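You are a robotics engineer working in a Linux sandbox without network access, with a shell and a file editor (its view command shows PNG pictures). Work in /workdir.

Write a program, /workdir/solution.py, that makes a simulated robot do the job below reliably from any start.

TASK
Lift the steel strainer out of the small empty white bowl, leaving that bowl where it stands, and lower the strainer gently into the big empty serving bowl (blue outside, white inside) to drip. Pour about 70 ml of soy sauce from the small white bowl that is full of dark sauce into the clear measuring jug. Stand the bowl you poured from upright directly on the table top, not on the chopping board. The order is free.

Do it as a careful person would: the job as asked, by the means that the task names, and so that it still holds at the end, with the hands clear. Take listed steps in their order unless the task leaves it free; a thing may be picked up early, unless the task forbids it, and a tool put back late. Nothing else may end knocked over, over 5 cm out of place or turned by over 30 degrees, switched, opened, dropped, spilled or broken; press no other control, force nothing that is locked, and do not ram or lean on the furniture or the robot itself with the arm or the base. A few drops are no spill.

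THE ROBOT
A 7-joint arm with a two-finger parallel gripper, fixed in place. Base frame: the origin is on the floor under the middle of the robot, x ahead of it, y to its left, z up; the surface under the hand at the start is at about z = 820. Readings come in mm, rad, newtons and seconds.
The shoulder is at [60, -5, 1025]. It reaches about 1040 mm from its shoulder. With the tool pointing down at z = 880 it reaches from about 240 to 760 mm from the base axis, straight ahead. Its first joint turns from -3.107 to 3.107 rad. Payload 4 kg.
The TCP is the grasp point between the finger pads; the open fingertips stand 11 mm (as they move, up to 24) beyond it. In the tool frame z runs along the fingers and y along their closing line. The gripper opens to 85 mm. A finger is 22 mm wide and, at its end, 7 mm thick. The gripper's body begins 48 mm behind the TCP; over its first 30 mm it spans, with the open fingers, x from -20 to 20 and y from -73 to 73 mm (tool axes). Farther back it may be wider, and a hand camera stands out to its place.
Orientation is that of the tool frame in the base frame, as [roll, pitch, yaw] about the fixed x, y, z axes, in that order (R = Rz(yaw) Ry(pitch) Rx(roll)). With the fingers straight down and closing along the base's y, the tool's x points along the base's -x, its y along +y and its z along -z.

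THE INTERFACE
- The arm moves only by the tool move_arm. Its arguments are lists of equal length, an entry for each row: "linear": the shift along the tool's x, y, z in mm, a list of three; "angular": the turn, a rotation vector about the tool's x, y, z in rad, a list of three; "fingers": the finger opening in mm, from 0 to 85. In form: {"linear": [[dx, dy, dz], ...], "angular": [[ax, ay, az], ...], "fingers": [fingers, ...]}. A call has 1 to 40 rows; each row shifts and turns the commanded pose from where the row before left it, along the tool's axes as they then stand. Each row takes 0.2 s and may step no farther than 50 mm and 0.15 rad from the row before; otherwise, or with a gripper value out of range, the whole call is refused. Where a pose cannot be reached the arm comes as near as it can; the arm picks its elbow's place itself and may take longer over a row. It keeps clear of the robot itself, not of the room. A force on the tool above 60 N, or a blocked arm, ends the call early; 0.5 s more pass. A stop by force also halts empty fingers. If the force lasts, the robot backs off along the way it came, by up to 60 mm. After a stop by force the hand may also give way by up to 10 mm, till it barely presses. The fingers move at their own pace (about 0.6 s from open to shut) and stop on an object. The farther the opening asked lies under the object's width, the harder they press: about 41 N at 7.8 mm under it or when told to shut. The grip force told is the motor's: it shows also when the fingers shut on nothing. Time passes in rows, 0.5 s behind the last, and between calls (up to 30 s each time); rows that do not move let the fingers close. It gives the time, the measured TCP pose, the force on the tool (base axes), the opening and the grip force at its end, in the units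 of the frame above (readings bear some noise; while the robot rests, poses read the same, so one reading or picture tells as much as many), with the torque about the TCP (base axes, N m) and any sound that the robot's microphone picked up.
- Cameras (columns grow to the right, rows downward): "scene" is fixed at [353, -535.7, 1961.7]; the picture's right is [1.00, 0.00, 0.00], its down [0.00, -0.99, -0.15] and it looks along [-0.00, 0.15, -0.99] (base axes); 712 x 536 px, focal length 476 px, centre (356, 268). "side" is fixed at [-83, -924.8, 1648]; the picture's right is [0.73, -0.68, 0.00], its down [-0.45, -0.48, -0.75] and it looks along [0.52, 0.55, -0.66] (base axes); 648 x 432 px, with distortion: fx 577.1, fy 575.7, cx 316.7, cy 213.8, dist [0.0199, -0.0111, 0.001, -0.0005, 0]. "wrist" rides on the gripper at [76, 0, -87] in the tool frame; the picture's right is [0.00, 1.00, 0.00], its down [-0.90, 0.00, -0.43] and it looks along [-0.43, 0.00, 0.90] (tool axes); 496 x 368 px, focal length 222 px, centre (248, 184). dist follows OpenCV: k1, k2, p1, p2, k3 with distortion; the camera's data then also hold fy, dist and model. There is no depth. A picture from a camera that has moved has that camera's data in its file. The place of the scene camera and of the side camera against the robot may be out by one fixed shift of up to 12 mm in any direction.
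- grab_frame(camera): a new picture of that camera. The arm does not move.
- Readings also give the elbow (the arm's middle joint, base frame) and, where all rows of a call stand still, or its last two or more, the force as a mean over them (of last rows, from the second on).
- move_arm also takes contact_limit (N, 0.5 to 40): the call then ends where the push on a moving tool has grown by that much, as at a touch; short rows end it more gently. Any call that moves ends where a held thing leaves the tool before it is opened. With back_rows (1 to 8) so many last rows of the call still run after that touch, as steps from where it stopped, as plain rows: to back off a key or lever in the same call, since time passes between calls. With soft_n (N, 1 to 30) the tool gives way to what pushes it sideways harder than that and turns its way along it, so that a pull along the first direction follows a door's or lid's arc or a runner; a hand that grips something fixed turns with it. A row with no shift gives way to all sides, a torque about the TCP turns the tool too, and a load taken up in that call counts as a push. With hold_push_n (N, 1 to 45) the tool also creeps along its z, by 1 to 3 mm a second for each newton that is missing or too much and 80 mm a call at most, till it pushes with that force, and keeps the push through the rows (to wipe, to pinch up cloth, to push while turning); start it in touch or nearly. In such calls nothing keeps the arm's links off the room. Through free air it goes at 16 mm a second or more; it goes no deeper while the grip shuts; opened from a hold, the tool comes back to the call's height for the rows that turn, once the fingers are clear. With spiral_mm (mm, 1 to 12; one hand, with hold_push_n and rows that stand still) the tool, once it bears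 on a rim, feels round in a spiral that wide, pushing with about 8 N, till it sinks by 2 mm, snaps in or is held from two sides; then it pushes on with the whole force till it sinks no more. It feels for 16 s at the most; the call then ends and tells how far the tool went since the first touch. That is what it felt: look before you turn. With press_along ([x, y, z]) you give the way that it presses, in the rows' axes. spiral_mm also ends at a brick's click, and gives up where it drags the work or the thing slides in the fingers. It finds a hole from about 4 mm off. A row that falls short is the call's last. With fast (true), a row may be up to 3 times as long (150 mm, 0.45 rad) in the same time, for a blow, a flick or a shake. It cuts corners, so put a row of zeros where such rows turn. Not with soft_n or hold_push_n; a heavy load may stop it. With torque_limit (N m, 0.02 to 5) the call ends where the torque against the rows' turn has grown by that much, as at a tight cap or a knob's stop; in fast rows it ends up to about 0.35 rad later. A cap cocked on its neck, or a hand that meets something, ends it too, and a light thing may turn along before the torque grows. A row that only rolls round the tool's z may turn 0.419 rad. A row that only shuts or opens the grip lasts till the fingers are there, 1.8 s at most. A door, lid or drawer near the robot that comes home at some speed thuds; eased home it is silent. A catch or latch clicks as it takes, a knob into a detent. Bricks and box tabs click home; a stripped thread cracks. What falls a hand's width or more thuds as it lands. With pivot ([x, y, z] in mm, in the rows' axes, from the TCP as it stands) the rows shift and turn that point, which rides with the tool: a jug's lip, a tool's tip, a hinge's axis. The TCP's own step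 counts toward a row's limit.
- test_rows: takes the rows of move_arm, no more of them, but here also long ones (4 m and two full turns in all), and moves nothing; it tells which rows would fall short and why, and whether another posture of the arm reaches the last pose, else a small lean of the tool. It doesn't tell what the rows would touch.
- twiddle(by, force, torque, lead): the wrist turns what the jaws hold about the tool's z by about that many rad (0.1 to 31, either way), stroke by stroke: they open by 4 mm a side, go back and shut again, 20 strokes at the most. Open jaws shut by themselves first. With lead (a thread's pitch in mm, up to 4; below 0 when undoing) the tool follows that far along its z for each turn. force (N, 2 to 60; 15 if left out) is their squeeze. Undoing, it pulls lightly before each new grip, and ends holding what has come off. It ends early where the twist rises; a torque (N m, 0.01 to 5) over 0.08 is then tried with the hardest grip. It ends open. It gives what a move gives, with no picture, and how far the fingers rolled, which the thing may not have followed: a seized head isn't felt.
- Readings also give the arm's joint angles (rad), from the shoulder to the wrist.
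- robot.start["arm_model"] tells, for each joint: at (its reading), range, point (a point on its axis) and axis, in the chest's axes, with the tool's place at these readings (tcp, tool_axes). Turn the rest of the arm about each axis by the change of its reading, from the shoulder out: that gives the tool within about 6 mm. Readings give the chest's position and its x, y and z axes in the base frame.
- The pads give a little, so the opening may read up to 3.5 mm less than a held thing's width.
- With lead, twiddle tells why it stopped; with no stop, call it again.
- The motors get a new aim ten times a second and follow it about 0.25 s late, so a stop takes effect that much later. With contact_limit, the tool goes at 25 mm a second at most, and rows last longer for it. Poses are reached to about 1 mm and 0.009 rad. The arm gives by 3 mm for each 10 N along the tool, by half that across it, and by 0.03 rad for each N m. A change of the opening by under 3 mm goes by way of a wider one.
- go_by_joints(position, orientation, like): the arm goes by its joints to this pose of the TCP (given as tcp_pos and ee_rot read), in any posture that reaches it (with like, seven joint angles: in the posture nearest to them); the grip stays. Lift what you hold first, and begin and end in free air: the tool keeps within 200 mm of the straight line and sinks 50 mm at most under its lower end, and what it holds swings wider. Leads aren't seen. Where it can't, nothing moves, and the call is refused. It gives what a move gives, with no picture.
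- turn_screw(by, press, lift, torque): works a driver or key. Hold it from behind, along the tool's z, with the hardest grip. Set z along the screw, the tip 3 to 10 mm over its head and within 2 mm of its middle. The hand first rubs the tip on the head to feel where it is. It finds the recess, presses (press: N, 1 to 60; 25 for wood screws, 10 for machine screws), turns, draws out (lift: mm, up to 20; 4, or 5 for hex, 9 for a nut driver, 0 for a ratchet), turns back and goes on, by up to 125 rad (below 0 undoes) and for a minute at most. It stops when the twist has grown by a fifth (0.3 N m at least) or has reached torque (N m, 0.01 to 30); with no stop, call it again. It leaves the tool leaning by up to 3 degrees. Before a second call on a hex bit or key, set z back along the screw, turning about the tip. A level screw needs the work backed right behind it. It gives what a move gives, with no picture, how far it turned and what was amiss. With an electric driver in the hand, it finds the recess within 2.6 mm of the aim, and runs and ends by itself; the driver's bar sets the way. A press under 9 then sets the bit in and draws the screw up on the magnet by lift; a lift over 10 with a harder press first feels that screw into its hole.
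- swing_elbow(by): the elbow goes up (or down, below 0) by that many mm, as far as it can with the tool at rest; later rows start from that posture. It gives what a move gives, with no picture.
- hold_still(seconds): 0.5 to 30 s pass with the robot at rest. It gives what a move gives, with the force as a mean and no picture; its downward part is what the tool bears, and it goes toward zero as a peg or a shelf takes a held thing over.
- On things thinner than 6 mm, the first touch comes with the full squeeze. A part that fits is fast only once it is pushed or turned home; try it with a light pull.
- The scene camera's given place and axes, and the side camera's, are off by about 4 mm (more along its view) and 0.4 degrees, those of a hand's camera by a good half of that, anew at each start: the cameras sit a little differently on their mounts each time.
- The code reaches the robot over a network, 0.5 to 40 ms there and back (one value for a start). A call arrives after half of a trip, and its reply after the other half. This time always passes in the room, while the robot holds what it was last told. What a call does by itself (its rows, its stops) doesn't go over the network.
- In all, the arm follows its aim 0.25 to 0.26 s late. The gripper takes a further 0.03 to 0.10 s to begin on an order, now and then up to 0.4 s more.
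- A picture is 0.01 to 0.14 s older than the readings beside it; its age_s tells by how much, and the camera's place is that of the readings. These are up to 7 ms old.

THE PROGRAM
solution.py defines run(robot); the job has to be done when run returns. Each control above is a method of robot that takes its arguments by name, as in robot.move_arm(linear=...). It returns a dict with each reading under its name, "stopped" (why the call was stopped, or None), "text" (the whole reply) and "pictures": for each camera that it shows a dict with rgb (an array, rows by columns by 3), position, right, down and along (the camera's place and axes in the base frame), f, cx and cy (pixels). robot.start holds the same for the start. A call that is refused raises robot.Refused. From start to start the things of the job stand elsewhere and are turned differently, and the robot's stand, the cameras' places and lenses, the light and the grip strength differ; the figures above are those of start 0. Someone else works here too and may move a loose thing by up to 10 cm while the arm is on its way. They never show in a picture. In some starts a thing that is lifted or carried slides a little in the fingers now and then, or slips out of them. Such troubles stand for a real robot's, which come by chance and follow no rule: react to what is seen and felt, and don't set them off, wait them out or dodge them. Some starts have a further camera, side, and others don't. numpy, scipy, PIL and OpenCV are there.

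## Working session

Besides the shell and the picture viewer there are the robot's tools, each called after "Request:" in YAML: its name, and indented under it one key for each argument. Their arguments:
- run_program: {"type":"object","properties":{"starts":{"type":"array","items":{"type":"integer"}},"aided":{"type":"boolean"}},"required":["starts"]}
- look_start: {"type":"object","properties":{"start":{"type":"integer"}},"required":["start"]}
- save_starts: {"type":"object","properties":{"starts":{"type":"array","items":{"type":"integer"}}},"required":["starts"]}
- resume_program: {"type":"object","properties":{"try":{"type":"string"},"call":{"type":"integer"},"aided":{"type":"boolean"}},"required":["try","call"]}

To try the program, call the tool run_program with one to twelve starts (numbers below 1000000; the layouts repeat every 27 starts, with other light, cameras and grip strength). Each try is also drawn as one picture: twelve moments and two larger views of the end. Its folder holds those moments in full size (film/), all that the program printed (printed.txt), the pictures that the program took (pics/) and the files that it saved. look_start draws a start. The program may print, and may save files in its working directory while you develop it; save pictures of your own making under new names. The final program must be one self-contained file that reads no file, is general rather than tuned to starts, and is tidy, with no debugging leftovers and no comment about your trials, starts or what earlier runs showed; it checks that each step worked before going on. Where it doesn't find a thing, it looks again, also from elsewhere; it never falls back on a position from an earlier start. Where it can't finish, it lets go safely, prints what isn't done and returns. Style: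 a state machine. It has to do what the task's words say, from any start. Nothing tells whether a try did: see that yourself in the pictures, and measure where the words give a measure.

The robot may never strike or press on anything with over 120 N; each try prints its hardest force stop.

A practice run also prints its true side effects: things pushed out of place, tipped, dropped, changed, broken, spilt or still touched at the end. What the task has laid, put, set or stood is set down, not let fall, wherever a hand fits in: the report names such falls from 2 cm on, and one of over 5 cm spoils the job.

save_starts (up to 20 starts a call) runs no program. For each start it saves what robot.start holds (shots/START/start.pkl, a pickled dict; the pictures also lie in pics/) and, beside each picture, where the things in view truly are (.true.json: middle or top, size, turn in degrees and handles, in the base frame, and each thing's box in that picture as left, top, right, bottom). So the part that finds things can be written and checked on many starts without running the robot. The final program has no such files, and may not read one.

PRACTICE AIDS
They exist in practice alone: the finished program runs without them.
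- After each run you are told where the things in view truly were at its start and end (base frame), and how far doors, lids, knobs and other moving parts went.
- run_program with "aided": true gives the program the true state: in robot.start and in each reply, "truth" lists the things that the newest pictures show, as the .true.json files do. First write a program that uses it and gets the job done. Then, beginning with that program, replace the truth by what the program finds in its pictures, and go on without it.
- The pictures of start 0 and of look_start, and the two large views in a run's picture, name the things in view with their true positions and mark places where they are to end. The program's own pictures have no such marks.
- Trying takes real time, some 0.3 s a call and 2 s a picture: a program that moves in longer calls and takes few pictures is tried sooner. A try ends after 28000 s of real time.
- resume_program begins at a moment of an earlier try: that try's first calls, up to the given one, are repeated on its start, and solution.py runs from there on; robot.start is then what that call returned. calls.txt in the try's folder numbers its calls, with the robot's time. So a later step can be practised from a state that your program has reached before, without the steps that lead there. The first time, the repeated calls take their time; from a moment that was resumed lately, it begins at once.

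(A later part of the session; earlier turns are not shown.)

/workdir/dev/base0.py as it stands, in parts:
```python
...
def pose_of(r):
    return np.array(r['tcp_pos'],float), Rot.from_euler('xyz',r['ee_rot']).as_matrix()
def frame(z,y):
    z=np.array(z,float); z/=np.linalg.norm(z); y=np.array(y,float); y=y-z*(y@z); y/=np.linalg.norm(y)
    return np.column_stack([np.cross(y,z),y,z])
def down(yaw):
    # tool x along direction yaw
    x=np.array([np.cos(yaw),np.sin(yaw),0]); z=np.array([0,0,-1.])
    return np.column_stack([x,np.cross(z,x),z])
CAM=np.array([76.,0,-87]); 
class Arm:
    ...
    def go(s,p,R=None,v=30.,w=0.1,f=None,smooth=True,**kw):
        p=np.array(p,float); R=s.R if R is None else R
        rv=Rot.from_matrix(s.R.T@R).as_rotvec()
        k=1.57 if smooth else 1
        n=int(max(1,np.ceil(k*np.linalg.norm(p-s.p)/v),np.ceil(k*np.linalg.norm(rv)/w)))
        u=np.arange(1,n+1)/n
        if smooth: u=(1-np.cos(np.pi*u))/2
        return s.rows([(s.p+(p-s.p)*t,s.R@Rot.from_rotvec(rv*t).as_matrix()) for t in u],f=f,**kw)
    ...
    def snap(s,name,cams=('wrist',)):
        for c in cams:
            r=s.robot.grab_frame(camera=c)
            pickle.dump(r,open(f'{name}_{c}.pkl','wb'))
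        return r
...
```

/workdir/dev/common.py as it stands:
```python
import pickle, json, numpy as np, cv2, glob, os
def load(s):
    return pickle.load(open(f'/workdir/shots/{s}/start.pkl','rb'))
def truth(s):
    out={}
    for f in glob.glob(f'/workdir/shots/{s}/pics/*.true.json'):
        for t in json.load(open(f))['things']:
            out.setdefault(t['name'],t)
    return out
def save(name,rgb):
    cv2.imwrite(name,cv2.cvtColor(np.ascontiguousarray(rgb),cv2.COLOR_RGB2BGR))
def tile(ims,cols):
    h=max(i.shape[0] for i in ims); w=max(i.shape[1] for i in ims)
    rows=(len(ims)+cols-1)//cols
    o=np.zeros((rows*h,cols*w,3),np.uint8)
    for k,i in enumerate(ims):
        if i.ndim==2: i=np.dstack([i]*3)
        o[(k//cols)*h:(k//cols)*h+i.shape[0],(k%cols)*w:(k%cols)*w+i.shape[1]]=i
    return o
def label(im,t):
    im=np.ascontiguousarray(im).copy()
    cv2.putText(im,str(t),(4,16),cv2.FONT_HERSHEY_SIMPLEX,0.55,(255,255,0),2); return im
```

View /workdir/runs/003_start8/film.png

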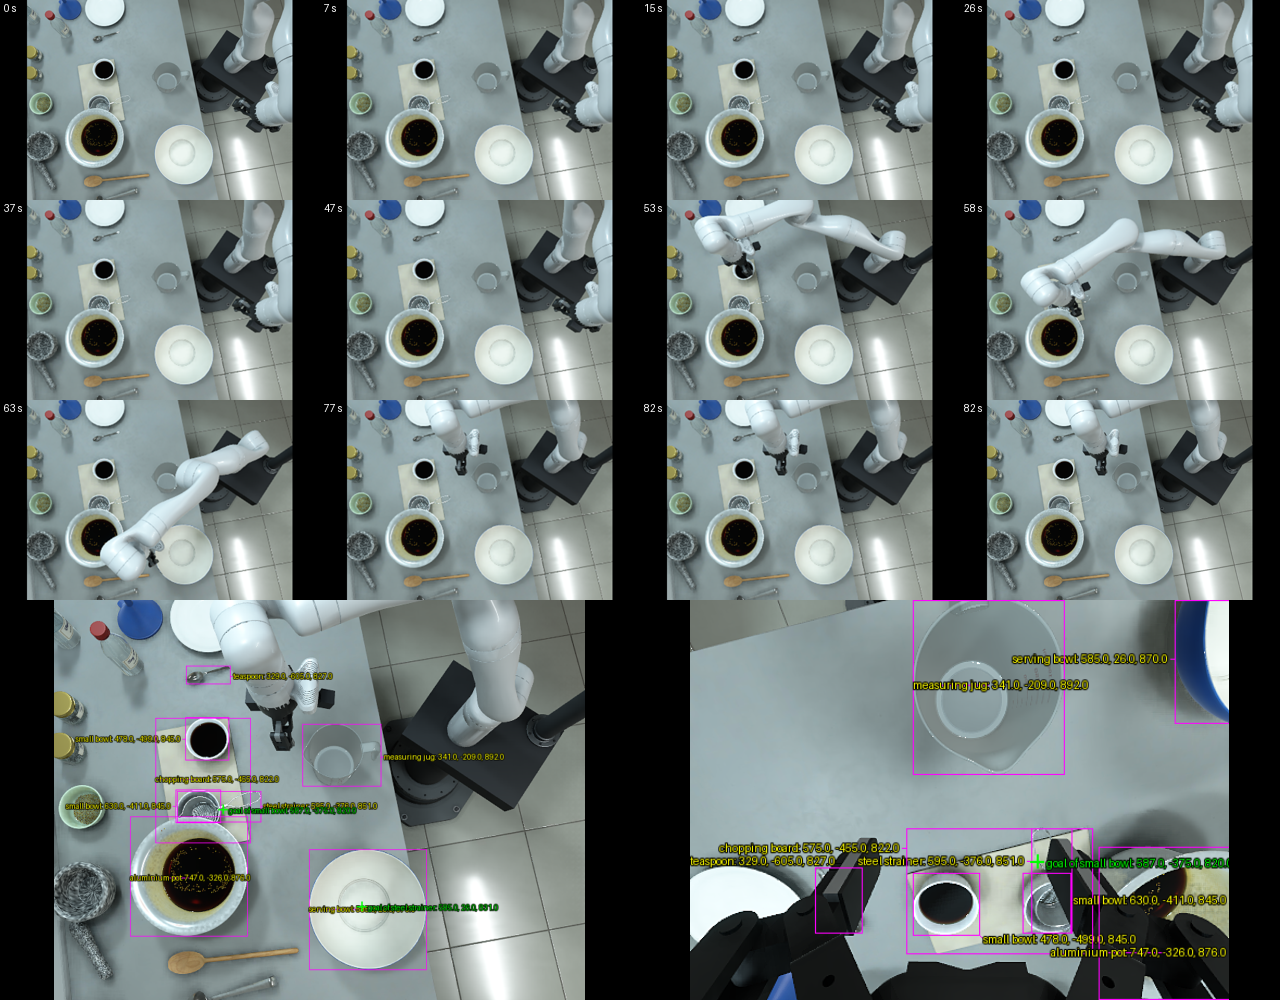

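```bash
cd /workdir/dev; python3 -c "
from common import *
ims=[cv2.resize(pickle.load(open(f'../runs/003_start8/{n}_wrist.pkl','rb'))['pictures']['wrist']['rgb'],None,fx=1.4,fy=1.4,interpolation=cv2.INTER_CUBIC) for n in ['bowl_a','bowl_b','str_a','str_b','srv_a','jug_a']]
save('t.png',tile(ims,3))
r=pickle.load(open(f'../runs/003_start8/jug_a_wrist.pkl','rb'))
print(r.keys()); print(r['text'])
for t in r['truth']: print(t)
"
```

```text
dict_keys(['stopped', 'text', 'taken', 'truth', 'pictures'])
taken
{'name': 'steel strainer', 'centre': [595.0, -376.0, 851.0], 'size': [203.0, 81.0, 46.0], 'yaw': 142.0, 'tilt': 0, 'foot_top_z': [828.0, 874.0]}
{'name': 'serving bowl', 'centre': [585.0, 26.0, 870.0], 'size': [250.0, 246.0, 100.0], 'yaw': -52.0, 'tilt': 0, 'foot_top_z': [820.0, 920.0]}
{'name': 'small bowl', 'centre': [478.0, -499.0, 845.0], 'size': [102.0, 102.0, 42.0], 'yaw': -172.0, 'tilt': 0, 'foot_top_z': [824.0, 866.0]}
{'name': 'measuring jug', 'centre': [341.0, -209.0, 892.0], 'size': [173.0, 120.0, 145.0], 'yaw': 133.0, 'tilt': 0, 'foot_top_z': [820.0, 965.0], 'handles': [[286.0, -151.0, 900.0]]}
{'name': 'work table', 'top': [587.0, -375.0, 820.0], 'size': [1480.0, 780.0], 'yaw': -135.0}
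{'name': 'chopping board', 'centre': [575.0, -455.0, 822.0], 'size': [310.0, 183.0, 4.0], 'yaw': 47.0, 'tilt': 0, 'foot_top_z': [820.0, 824.0]}
{'name': 'small bowl', 'centre': [630.0, -411.0, 845.0], 'size': [102.0, 102.0, 42.0], 'yaw': 47.0, 'tilt': 0, 'foot_top_z': [824.0, 866.0]}
{'name': 'teaspoon', 'centre': [329.0, -605.0, 827.0], 'size': [140.0, 29.0, 14.0], 'yaw': -35.0, 'tilt': 0, 'foot_top_z': [820.0, 834.0], 'handles': [[313.0, -593.0, 827.0]]}
{'name': 'aluminium pot', 'centre': [747.0, -326.0, 876.0], 'size': [249.0, 249.0, 113.0], 'yaw': 47.0, 'tilt': 0, 'foot_top_z': [820.0, 933.0]}
```

View /workdir/dev/t.png

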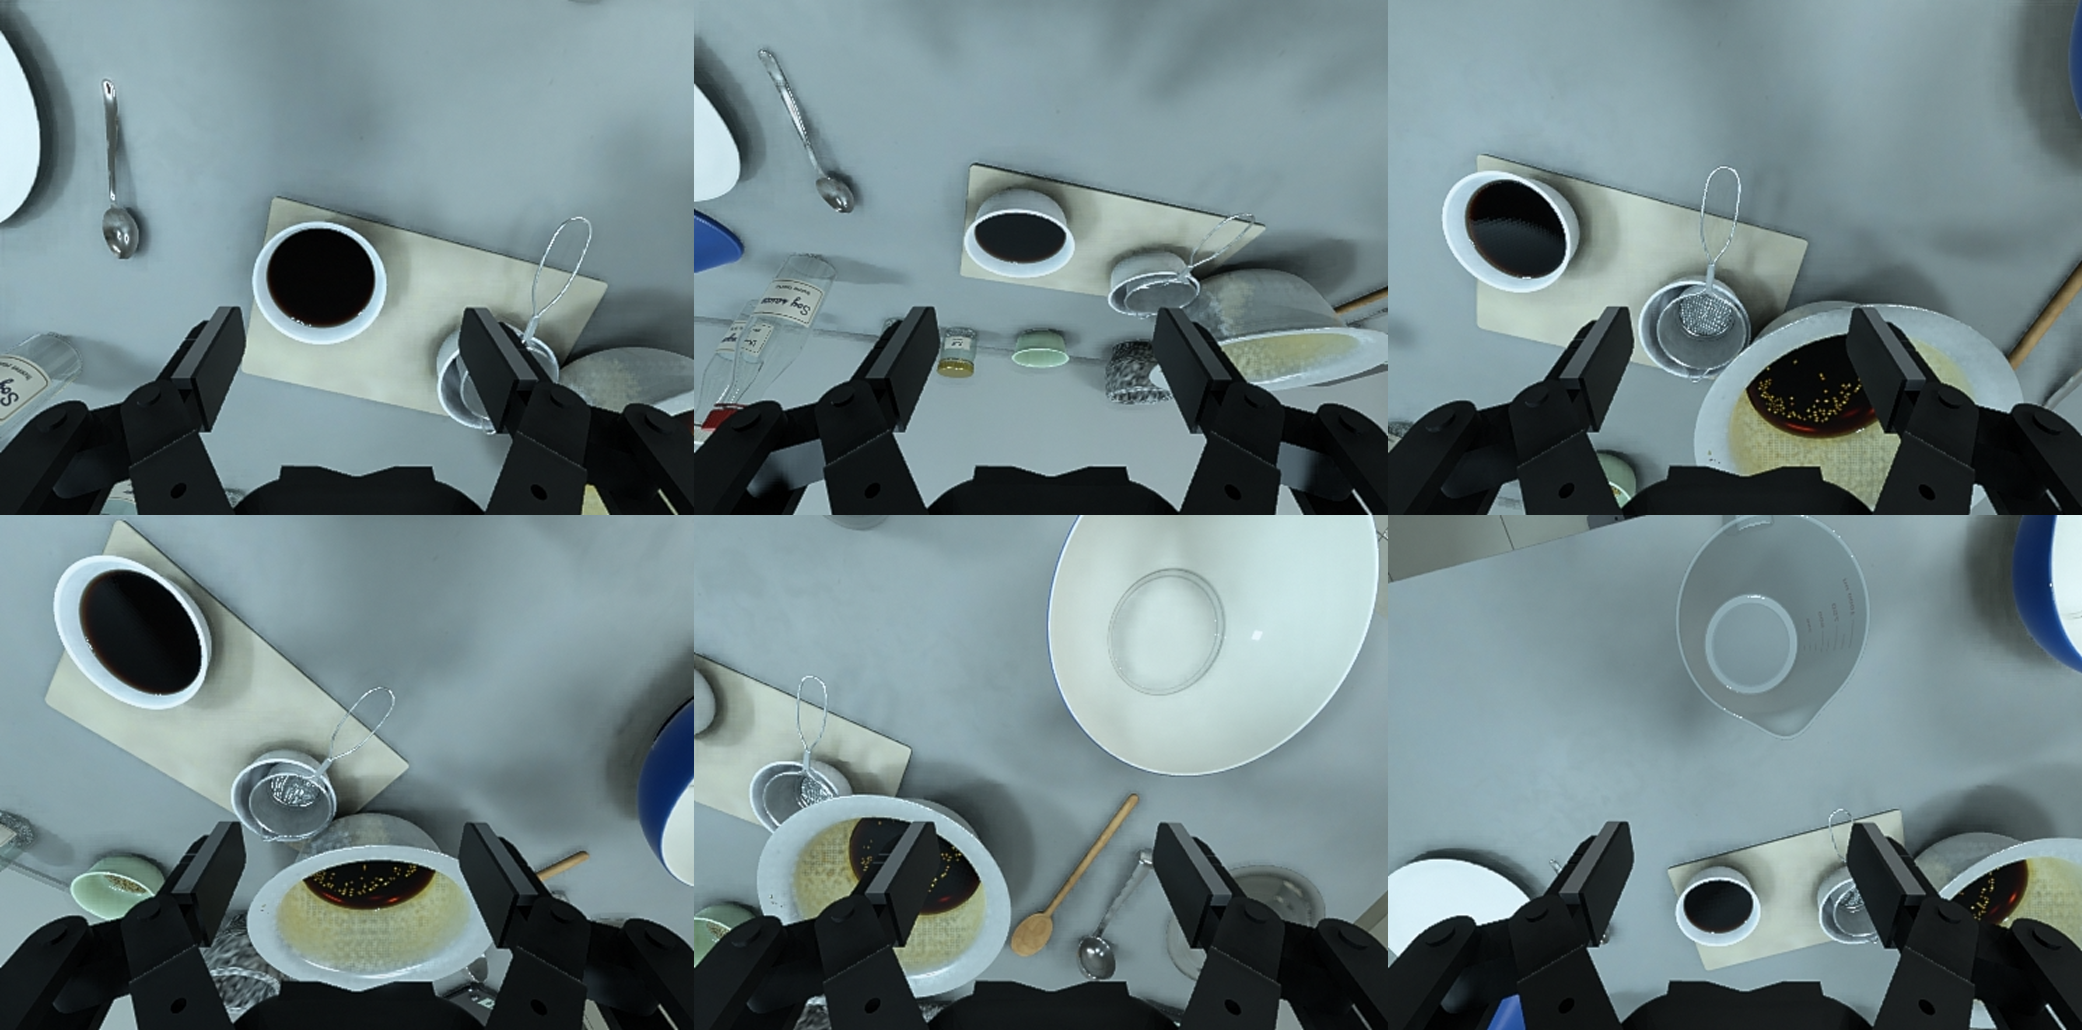

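```bash
cd /workdir; cat > dev/kin0.py <<'E'
def rotv(v): return Rot.from_rotvec(v).as_matrix()
def logm(R): return Rot.from_matrix(R).as_rotvec()
class Kin:
    def __init__(s,start):
        m=start['arm_model']; C=np.array(start['chest axes'],float).T; o=np.array(start['chest position'],float)
        s.q0=np.array(m['at']); s.lim=np.array(m['range'])
        s.pt=np.array(m['point'])@C.T+o; s.ax=np.array(m['axis'])@C.T; s.ax/=np.linalg.norm(s.ax,axis=1)[:,None]
        s.p0=C@np.array(m['tcp'])+o; s.R0=Rot.from_matrix(C@np.array(m['tool_axes']).T).as_matrix()
    def fk(s,q):
        Rs=Rot.from_rotvec(s.ax*(q-s.q0)[:,None]).as_matrix()
        R=np.eye(3);t=np.zeros(3);P=[];A=[]
        for i in range(7):
            P.append(R@s.pt[i]+t);A.append(R@s.ax[i])
            t=t+R@(s.pt[i]-Rs[i]@s.pt[i]);R=R@Rs[i]
        return R@s.p0+t,R@s.R0,np.array(P),np.array(A)
    def solve(s,q,p,R,bias=0.,it=30):
        q=np.array(q,float)
        for _ in range(it):
            pp,RR,P,A=s.fk(q)
            e=np.r_[(p-pp)/1000,logm(R@RR.T)*0.3]
            J=np.vstack([np.cross(A,pp-P).T/1000,A.T*0.3])
            if bias: J=np.vstack([J,np.eye(7)[2]*bias]); e=np.r_[e,-q[2]*bias]
            dq=J.T@np.linalg.solve(J@J.T+1e-5*np.eye(len(e)),e)
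            m=np.abs(dq).max()
            q=q+dq*min(1,0.4/max(m,1e-9))
            if m<1e-4: break
        pp,RR,_,_=s.fk(q)
        return q,np.linalg.norm(p-pp)+300*np.linalg.norm(logm(R@RR.T))
    def natural(s,p,R):
        w=p-R[:,2]*310-s.pt[1]; az=np.arctan2(w[1],w[0])
        q=np.array([az,0.4,0,1.3,0,1.4,0]); 
        q[6]=(az*0+np.arctan2(R[1,0],R[0,0])-az+np.pi)%(2*np.pi)-np.pi
        q,e=s.solve(q,p,R,bias=0.3,it=60)
        q=(q+np.pi)%(2*np.pi)-np.pi
        return q,e,np.minimum(q-s.lim[:,0],s.lim[:,1]-q).min()
E
cat dev/base0.py dev/kin0.py > dev/lib0.py; cd dev; python3 -c "
from common import *
from lib0 import *
d=load(8);k=Kin(d)
q=np.array(d['joint angles']);p,R=pose_of(d)
print(k.fk(q)[:2],p,R)
q1=np.array([1.955, -1.19, 1.407, 0.705, 1.429, 2.049, 3.063]);print(k.fk(q1)[0])
p1=np.array([454.3, -461.1, 1003.7]);R1=Rot.from_euler('xyz',[-3.14, -0.089, 2.642]).as_matrix()
rv=logm(R.T@R1)
for t in np.linspace(0,1,20):
    q,e=k.solve(q,p+(p1-p)*t,R@rotv(rv*t))
print(q,e)
print(k.natural(p1,down(-0.8)))
for s in range(27): print(s,load(s)['joint angles'],load(s)['ee_rot'],load(s)['elbow'])
"
```

```text
(array([ 361.55356096,  103.71377448, 1176.03288725]), array([[-9.99999935e-01,  1.08366047e-04, -3.43857325e-04],
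       [ 1.08275319e-04,  9.99999959e-01,  2.63860771e-04],
       [ 3.43885904e-04,  2.63823523e-04, -9.99999906e-01]])) [ 361.7  103.6 1176. ] [[-9.99999917e-01 -4.07346327e-04  2.41415291e-07]
 [-4.07346399e-04  9.99999741e-01 -5.92653506e-04]
 [ 0.00000000e+00 -5.92653555e-04 -9.99999824e-01]]
[ 455.00361526 -460.48920729 1004.35087132]
[ 1.9521482  -1.06149563  1.82978519  0.70426131  1.0492628   1.88848605
  3.13372625] 1.4766265049790245e-07
(array([-8.65553504e-01,  7.69264085e-01,  2.40006237e-10,  8.45699230e-01,
        1.02744888e-04,  1.52651478e+00,  6.54161006e-02]), np.float64(1.1688700868829077e-05), np.float64(0.515525219370268))
0 [0.072, 0.017, 0.459, 1.346, -0.009, 1.778, -2.756] [-3.141, 0.0, -3.142] [69.2, -4.9, 1445.9]
1 [-1.983, -0.443, -1.267, 1.408, -0.44, 1.847, -2.524] [-3.142, 0.0, 3.141] [126.4, 174.9, 1405.0]
2 [-1.049, 0.113, 0.4, 1.33, -0.045, 1.709, -1.703] [3.141, 0.0, 3.142] [79.6, -46.1, 1442.7]
3 [-0.489, 0.239, 0.225, 1.169, -0.054, 1.738, -2.442] [-3.142, 0.0, -3.141] [146.0, -48.6, 1433.8]
4 [-0.613, 0.079, 0.431, 1.241, -0.033, 1.829, -2.105] [-3.14, 0.0, 3.141] [86.5, -28.3, 1439.9]
5 [-0.531, 0.054, 0.442, 1.393, -0.023, 1.702, -2.175] [3.141, 0.0, 3.141] [77.7, -18.6, 1445.2]
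6 [-0.606, 0.063, 0.449, 1.384, -0.026, 1.702, -2.093] [3.141, 0.0, 3.141] [78.3, -20.6, 1445.1]
7 [0.642, 0.162, -0.007, 1.124, 0.002, 1.854, 2.492] [-3.141, 0.0, 3.141] [120.2, 36.4, 1439.9]
8 [2.084, -0.3, 1.351, 1.454, 0.297, 1.747, 2.452] [-3.141, 0.0, 3.142] [125.4, -97.9, 1431.4]
9 [0.002, 0.021, 0.353, 1.332, -0.007, 1.791, -2.791] [3.141, 0.0, 3.141] [74.1, -4.9, 1444.8]
10 [-0.185, 0.012, 0.175, 1.429, -0.002, 1.698, -2.782] [3.142, 0.0, -3.142] [61.9, -8.7, 1445.8]
11 [-1.323, 0.159, 0.347, 1.176, -0.056, 1.817, -1.489] [-3.142, 0.0, -3.141] [72.1, -68.0, 1437.7]
12 [-1.04, 0.11, 0.229, 1.196, -0.024, 1.838, -1.881] [-3.142, 0.0, -3.14] [78.2, -43.2, 1441.5]
13 [-0.937, 0.115, 0.403, 1.21, -0.045, 1.826, -1.815] [-3.142, 0.0, 3.141] [85.0, -45.3, 1442.9]
14 [-1.965, -0.431, -1.281, 1.407, -0.428, 1.84, -2.55] [3.142, 0.0, -3.142] [119.5, 170.7, 1404.8]
15 [-0.251, 0.042, 0.517, 1.328, -0.021, 1.777, -2.377] [-3.141, 0.0, 3.142] [79.5, -9.0, 1443.7]
16 [1.883, -0.276, 1.349, 1.459, 0.274, 1.738, 2.646] [3.142, 0.0, -3.142] [101.1, -101.9, 1428.6]
17 [0.682, 0.239, 0.0, 1.166, 0.0, 1.737, 2.457] [-3.141, 0.0, -3.141] [141.6, 57.1, 1436.9]
18 [1.806, -0.396, 1.278, 1.346, 0.4, 1.89, 2.723] [3.142, 0.002, 3.142] [103.6, -152.3, 1415.1]
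19 [0.082, 0.024, -0.246, 1.419, 0.005, 1.698, 2.815] [3.141, 0.0, -3.142] [69.5, -2.1, 1443.5]
20 [-0.545, 0.054, 0.436, 1.391, -0.023, 1.702, -2.164] [-3.141, 0.0, 3.141] [80.5, -14.4, 1448.4]
21 [1.883, -0.283, 1.346, 1.459, 0.279, 1.74, 2.644] [-3.141, 0.0, 3.141] [105.0, -104.6, 1431.3]
22 [-1.415, 0.162, 0.382, 1.271, -0.061, 1.719, -1.358] [-3.142, 0.0, -3.142] [64.9, -70.3, 1438.8]
23 [-0.541, 0.243, 0.222, 1.164, -0.054, 1.74, -2.393] [3.141, 0.0, -3.141] [146.3, -55.5, 1431.7]
24 [-1.944, -0.44, -1.271, 1.407, -0.436, 1.845, -2.564] [-3.141, 0.002, -3.14] [117.8, 177.7, 1402.4]
25 [-1.176, 0.134, 0.335, 1.218, -0.045, 1.798, -1.644] [3.141, 0.0, -3.141] [78.0, -56.5, 1444.1]
26 [-0.604, 0.246, 0.192, 1.159, -0.047, 1.742, -2.36] [-3.141, 0.0, -3.141] [139.7, -65.1, 1432.2]
```

```bash
cd /workdir; cat >> dev/kin0.py <<'E'
def cam_pose(pos,head,dep,flip=False):
    # camera at pos, looking toward heading (deg), depression dep (deg); flip: camera above the fingers
    h=np.radians(head); d=np.radians(dep)+(0.444 if not flip else -0.444)
    z=np.array([np.cos(h)*np.cos(d),np.sin(h)*np.cos(d),-np.sin(d)])
    y=np.array([-np.sin(h),np.cos(h),0])*(1 if not flip else -1)
    R=frame(z,y)
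    return np.array(pos,float)-R@CAM,R
def jump(a,k,p,R):
    q,e,m=k.natural(np.array(p,float),R)
    print('jump',np.round(p),np.round(q,2),round(e,2),round(m,2))
    a.r=a.robot.go_by_joints(position=list(map(float,p)),orientation=Rot.from_matrix(R).as_euler('xyz').tolist(),like=q.tolist())
    a.p,a.R=np.array(p,float),R
    print('  ->',a.r['t'],a.r['tcp_pos'],a.r['joint angles'],a.r['stopped'])
def shot(a,k,name,pos,head,dep,flip=False):
    p,R=cam_pose(pos,head,dep,flip)
    hi=np.array([p[0],p[1],max(p[2],1080)])
    if k.natural(hi,R)[1]>1: hi=p-R[:,2]*150; 
    jump(a,k,hi,R); a.go(p,R); a.snap(name); a.go(hi,R)
E
cat dev/base0.py dev/kin0.py > dev/lib0.py
cat dev/lib0.py - > solution.py <<'E'
SH=[('b1',(392,-310,885),252,20,False),('b2',(380,-350,905),252,35,False),('b3',(347,-452,985),-50,90,True),('b4',(347,-452,1100),-50,90,True),
('s1',(515,-570,925),47,30,False),('s2',(560,-440,1020),-38,90,True),('s3',(600,-455,1060),-38,90,True),('s4',(480,-350,1000),-38,50,True),
('j1',(149,-407,1120),-70,90,True),('j2',(350,-330,930),200,20,False),('v1',(590,0,1120),0,90,True),('v2',(440,-220,930),52,20,False)]
def run(robot):
    a=Arm(robot); k=Kin(robot.start)
    for n,*x in SH:
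        try: shot(a,k,n,*x)
        except robot.Refused as e: print('refused',n,e)
    for s in [10,10,10,10,30,30,30,30]:
        r=robot.hold_still(seconds=s); print(s,r['t'],r['mean force'],r['moment'])
E
python3 -c "
import sys; sys.path.insert(0,'dev')
from common import *
from solution import *
k=Kin(load(24))
for n,*x in SH:
    p,R=cam_pose(*x); print(n,np.round(p),[np.round(v,2) for v in k.natural(p,R)], np.round(k.natural(np.array([p[0],p[1],1080]),R)[1:],2))
"
```

```text
b1 [ 356. -420.  876.] [array([-0.53,  0.64,  0.  ,  1.93,  1.21,  0.82,  0.8 ]), np.float64(0.0), np.float64(0.6)] [0.   0.88]
b2 [ 346. -454.  867.] [array([-0.75,  0.61,  0.  ,  1.79,  0.8 ,  0.67,  1.38]), np.float64(0.0), np.float64(0.74)] [0.   0.88]
b3 [ 327. -428.  874.] [array([-1.07,  0.45,  0.  ,  2.04, -0.38,  0.23,  0.54]), np.float64(0.0), np.float64(0.49)] [0.   0.87]
b4 [ 327. -428.  989.] [array([-1.07,  0.25,  0.  ,  1.87, -0.15,  0.59,  0.3 ]), np.float64(0.0), np.float64(0.66)] [0.   0.87]
s1 [ 591. -488.  896.] [array([-0.98,  1.49, -0.  , -0.21, -0.61,  1.95, -1.54]), np.float64(28.85), np.float64(-0.25)] [112.94  -0.33]
s2 [ 535. -421.  909.] [array([-0.74,  0.62,  0.  ,  1.56, -0.07,  0.52,  0.13]), np.float64(0.0), np.float64(0.97)] [0.   1.04]
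s3 [ 575. -436.  949.] [array([-0.71,  0.65,  0.  ,  1.34, -0.03,  0.7 ,  0.07]), np.float64(0.0), np.float64(1.19)] [0.   0.97]
s4 [ 517. -379.  895.] [array([-0.72,  0.74,  0.  ,  2.31,  0.06, -1.05, -0.01]), np.float64(0.0), np.float64(0.22)] [0.   0.38]
j1 [ 138. -378. 1009.] [array([-1.45, -0.04,  0.  ,  2.14, -0.17,  0.62,  0.34]), np.float64(0.0), np.float64(0.39)] [0.   0.58]
j2 [ 242. -369.  921.] [array([-0.66,  0.66,  0.  ,  1.67,  0.65,  1.35,  0.68]), np.float64(0.0), np.float64(0.69)] [0.   0.34]
v1 [ 559.    0. 1009.] [array([-0.  ,  0.21,  0.  ,  1.85, -0.  ,  0.64,  0.01]), np.float64(0.0), np.float64(0.68)] [0.   0.85]
v2 [ 511. -129.  921.] [array([-0.76,  0.58, -0.  ,  1.84, -0.93,  1.06, -0.85]), np.float64(0.0), np.float64(0.69)] [0.   0.68]
```

```bash
cd /workdir; cat dev/lib0.py - > solution.py <<'E'
SH=[('b1',(409,-262,890),252,20,False),('b2',(393,-310,960),252,35,False),('b3',(347,-452,1015),-50,90,True),('b4',(347,-452,1100),-50,90,True),
('s1',(430,-530,935),10,25,False),('s2',(560,-440,1030),-38,90,True),('s3',(600,-455,1080),-38,90,True),('s4',(470,-350,1020),-38,70,True),
('j1',(149,-407,1120),-70,90,True),('j2',(440,-300,930),200,20,False),('v1',(590,0,1120),0,90,True),('v2',(410,-258,930),52,20,False)]
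def run(robot):
    a=Arm(robot); k=Kin(robot.start)
    for n,*x in SH:
        try: shot(a,k,n,*x)
        except robot.Refused as e: print('refused',n,e)
    a.go(a.p+[0,0,50])
    for s in [10,10,10,10,30,30,30,30]:
        r=robot.hold_still(seconds=s); print(s,r['t'],r['mean force'],r['moment'])
E
python3 -c "
import sys; sys.path.insert(0,'dev')
from common import *
from solution import *
k=Kin(load(24))
for n,*x in SH:
    p,R=cam_pose(*x); print(n,np.round(p),[np.round(v,2) for v in k.natural(p,R)], np.round(k.natural(np.array([p[0],p[1],1080]),R)[1:],2))
"
```

```text
b1 [ 373. -372.  881.] [array([-0.41,  0.62, -0.  ,  1.95,  1.13,  0.88,  0.77]), np.float64(0.0), np.float64(0.58)] [0.   0.83]
b2 [ 359. -414.  922.] [array([-0.66,  0.49,  0.  ,  1.78,  0.7 ,  0.81,  1.44]), np.float64(0.0), np.float64(0.75)] [0.   0.85]
b3 [ 327. -428.  904.] [array([-1.07,  0.39, -0.  ,  2.01, -0.27,  0.32,  0.43]), np.float64(0.0), np.float64(0.52)] [0.   0.87]
b4 [ 327. -428.  989.] [array([-1.07,  0.25,  0.  ,  1.87, -0.15,  0.59,  0.3 ]), np.float64(0.0), np.float64(0.66)] [0.   0.87]
s1 [ 542. -510.  916.] [array([-1.09,  0.9 ,  0.  ,  1.1 , -0.77,  1.05, -1.51]), np.float64(0.0), np.float64(0.99)] [0.   0.67]
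s2 [ 535. -421.  919.] [array([-0.74,  0.61,  0.  ,  1.55, -0.07,  0.55,  0.13]), np.float64(0.0), np.float64(0.98)] [0.   1.04]
s3 [ 575. -436.  969.] [array([-0.71,  0.63,  0.  ,  1.31, -0.03,  0.75,  0.07]), np.float64(0.0), np.float64(1.22)] [0.   0.97]
s4 [ 477. -355.  905.] [array([-0.74,  0.46, -0.  ,  2.22,  0.17, -0.33, -0.11]), np.float64(0.0), np.float64(0.31)] [0.   0.59]
j1 [ 138. -378. 1009.] [array([-1.45, -0.04,  0.  ,  2.14, -0.17,  0.62,  0.34]), np.float64(0.0), np.float64(0.39)] [0.   0.58]
j2 [ 332. -339.  921.] [array([-0.51,  0.77,  0.  ,  1.44,  0.56,  1.52,  0.66]), np.float64(0.0), np.float64(0.52)] [0.   0.18]
v1 [ 559.    0. 1009.] [array([-0.  ,  0.21,  0.  ,  1.85, -0.  ,  0.64,  0.01]), np.float64(0.0), np.float64(0.68)] [0.   0.85]
v2 [ 481. -167.  921.] [array([-0.87,  0.59, -0.  ,  1.82, -0.87,  1.12, -0.81]), np.float64(0.0), np.float64(0.71)] [0.  0.6]
```

Request:
run_program:
  starts: [24]
  aided: true

```text
start 24: the program ran to its end; ended at 268 s after 57 calls; force stops 0; side effects: none; picture: runs/004_start24/film.png
truly, at the start (base frame, mm): steel strainer middle [595.0, -447.0, 851.0], turned 142.0 degrees; serving bowl middle [612.0, 0.0, 870.0], turned -49.0 degrees; small bowl middle [347.0, -452.0, 841.0], turned 18.0 degrees; measuring jug middle [149.0, -407.0, 892.0], turned 40.0 degrees; work table top [587.0, -445.0, 820.0], turned -135.0 degrees
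truly, at the end (base frame, mm): steel strainer middle [595.0, -447.0, 851.0], turned 142.0 degrees; serving bowl middle [612.0, 0.0, 870.0], turned -49.0 degrees; small bowl middle [347.0, -452.0, 841.0], turned 18.0 degrees; measuring jug middle [149.0, -407.0, 892.0], turned 40.0 degrees; work table top [587.0, -445.0, 820.0], turned -135.0 degrees; aluminium pot middle [747.0, -397.0, 876.0], turned 47.0 degrees
truly, parts that move: right table drawer slides from 0 (shut) to 320 (open) mm: 0 at the start, 0 to 0 on the way, 0 at the end; left table drawer slides from 0 (shut) to 320 (open) mm: 0 at the start, 0 to 0 on the way, 0 at the end
 0.003] F [0.1, -0.1, 0.0] [-0.02, 0.0, 0.0] w 85.2 0.2 None [] [-1.379, -0.044, 0.068, 2.14, -0.169, 0.616, 0.346]
mv 78.8 [ 138.3 -378.  1080.3] err [-0.  -0.4  0.3] [-0.004 -0.003  0.   ] F [0.6, 0.0, 0.8] [0.03, 0.01, -0.02] w 85.2 0.0 None [] [-1.367, -0.119, 0.073, 1.958, -0.117, 0.867, 0.278]
jump [ 332. -339. 1080.] [-0.51  0.6   0.    1.2   0.59  1.86  0.88] 0.0 0.18
  -> 82.4 [331.9, -339.5, 1079.5] [-0.51, 0.604, 0.002, 1.196, 0.588, 1.861, 0.874] None
mv 84.8 [ 332.3 -339.1  920.9] err [ 0.5  0.3 -0.4] [-0.005  0.001 -0.003] F [0.3, -0.3, -0.3] [0.01, 0.03, 0.01] w 85.2 0.1 None [] [-0.504, 0.768, 0.007, 1.438, 0.559, 1.517, 0.654]
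mv 87.1 [ 331.6 -340.1 1080.6] err [-0.2 -0.7  0.6] [-0.005 -0.003 -0.004] F [0.1, -0.3, 0.1] [-0.03, 0.0, -0.03] w 85.2 0.0 None [] [-0.499, 0.602, 0.024, 1.196, 0.579, 1.855, 0.885]
jump [ 559.    0. 1080.] [-0.    0.15  0.    1.68 -0.    0.86  0.  ] 0.0 0.85
  -> 90.7 [558.5, 0.6, 1080.2] [-0.017, 0.147, -0.017, 1.686, 0.0, 0.864, -0.002] None
mv 92.1 [5.5890e+02 1.0000e-01 1.0087e+03] err [ 0.2  0.1 -0.1] [ 0.003 -0.001 -0.002] F [0.5, -0.9, -0.2] [-0.03, 0.04, 0.01] w 85.2 0.1 None [] [-0.019, 0.213, -0.017, 1.848, 0.002, 0.637, -0.002]
mv 93.5 [5.5840e+02 3.0000e-01 1.0804e+03] err [-0.3  0.3  0.4] [ 0.003 -0.001 -0.002] F [-0.3, 0.2, 0.0] [0.05, 0.0, 0.02] w 85.2 0.0 None [] [-0.017, 0.147, -0.016, 1.686, 0.0, 0.864, 0.0]
jump [ 481. -167. 1080.] [-0.87  0.37  0.    1.58 -0.77  1.44 -1.16] 0.0 0.6
  -> 97.5 [480.7, -167.1, 1079.7] [-0.85, 0.368, 0.033, 1.588, -0.778, 1.445, -1.147] None
mv 99.9 [ 480.8 -167.6  921.8] err [-0.1 -0.4  0.5] [ 0.003 -0.004 -0.001] F [-0.1, 0.3, 0.5] [0.02, -0.01, 0.02] w 85.2 0.0 None [] [-0.876, 0.588, -0.005, 1.822, -0.867, 1.122, -0.812]
mv 102.3 [ 480.6 -167.2 1079.7] err [-0.3  0.  -0.3] [ 0.    -0.003 -0.003] F [0.0, 0.0, 0.0] [-0.02, 0.02, 0.03] w 85.2 0.0 None [] [-0.848, 0.367, 0.035, 1.588, -0.778, 1.443, -1.147]
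mv 103.4 [ 481.1 -166.9 1130. ] err [0.2 0.3 0. ] [ 0.    -0.003 -0.003] F [-0.1, -0.9, 0.3] [0.0, -0.02, 0.0] w 85.2 0.1 None [] [-0.841, 0.33, 0.042, 1.475, -0.771, 1.552, -1.251]
10 114.0 [0.01, -0.03, 0.0] [-0.03, -0.02, 0.0]
10 124.5 [-0.01, -0.02, -0.07] [0.01, 0.0, -0.02]
10 135.0 [0.02, -0.01, 0.04] [0.02, 0.0, -0.02]
10 145.5 [0.03, 0.1, 0.08] [-0.02, -0.02, 0.0]
30 176.1 [0.0, 0.05, 0.01] [0.06, 0.02, 0.02]
30 206.6 [-0.02, -0.02, 0.01] [0.01, 0.02, -0.02]
30 237.1 [-0.03, 0.02, 0.05] [-0.01, -0.01, 0.0]
30 267.7 [-0.01, 0.0, 0.04] [0.01, -0.01, 0.01]
```

```bash
cd /workdir/dev; grep -n refused ../runs/004_start24/printed.txt; python3 -c "
from common import *
def g(n): return pickle.load(open(f'../runs/004_start24/{n}_wrist.pkl','rb'))['pictures']['wrist']['rgb']
save('t.png',tile([cv2.resize(g(n),None,fx=1.6,fy=1.6,interpolation=cv2.INTER_CUBIC) for n in ['b1','b2','b3','b4']],2))
save('t2.png',tile([cv2.resize(g(n),None,fx=1.6,fy=1.6,interpolation=cv2.INTER_CUBIC) for n in ['s1','s2','s3','s4']],2))
save('t3.png',tile([cv2.resize(g(n),None,fx=1.4,fy=1.4,interpolation=cv2.INTER_CUBIC) for n in ['j1','j2','v1','v2']],2))
"
```

```text
(no output)
```

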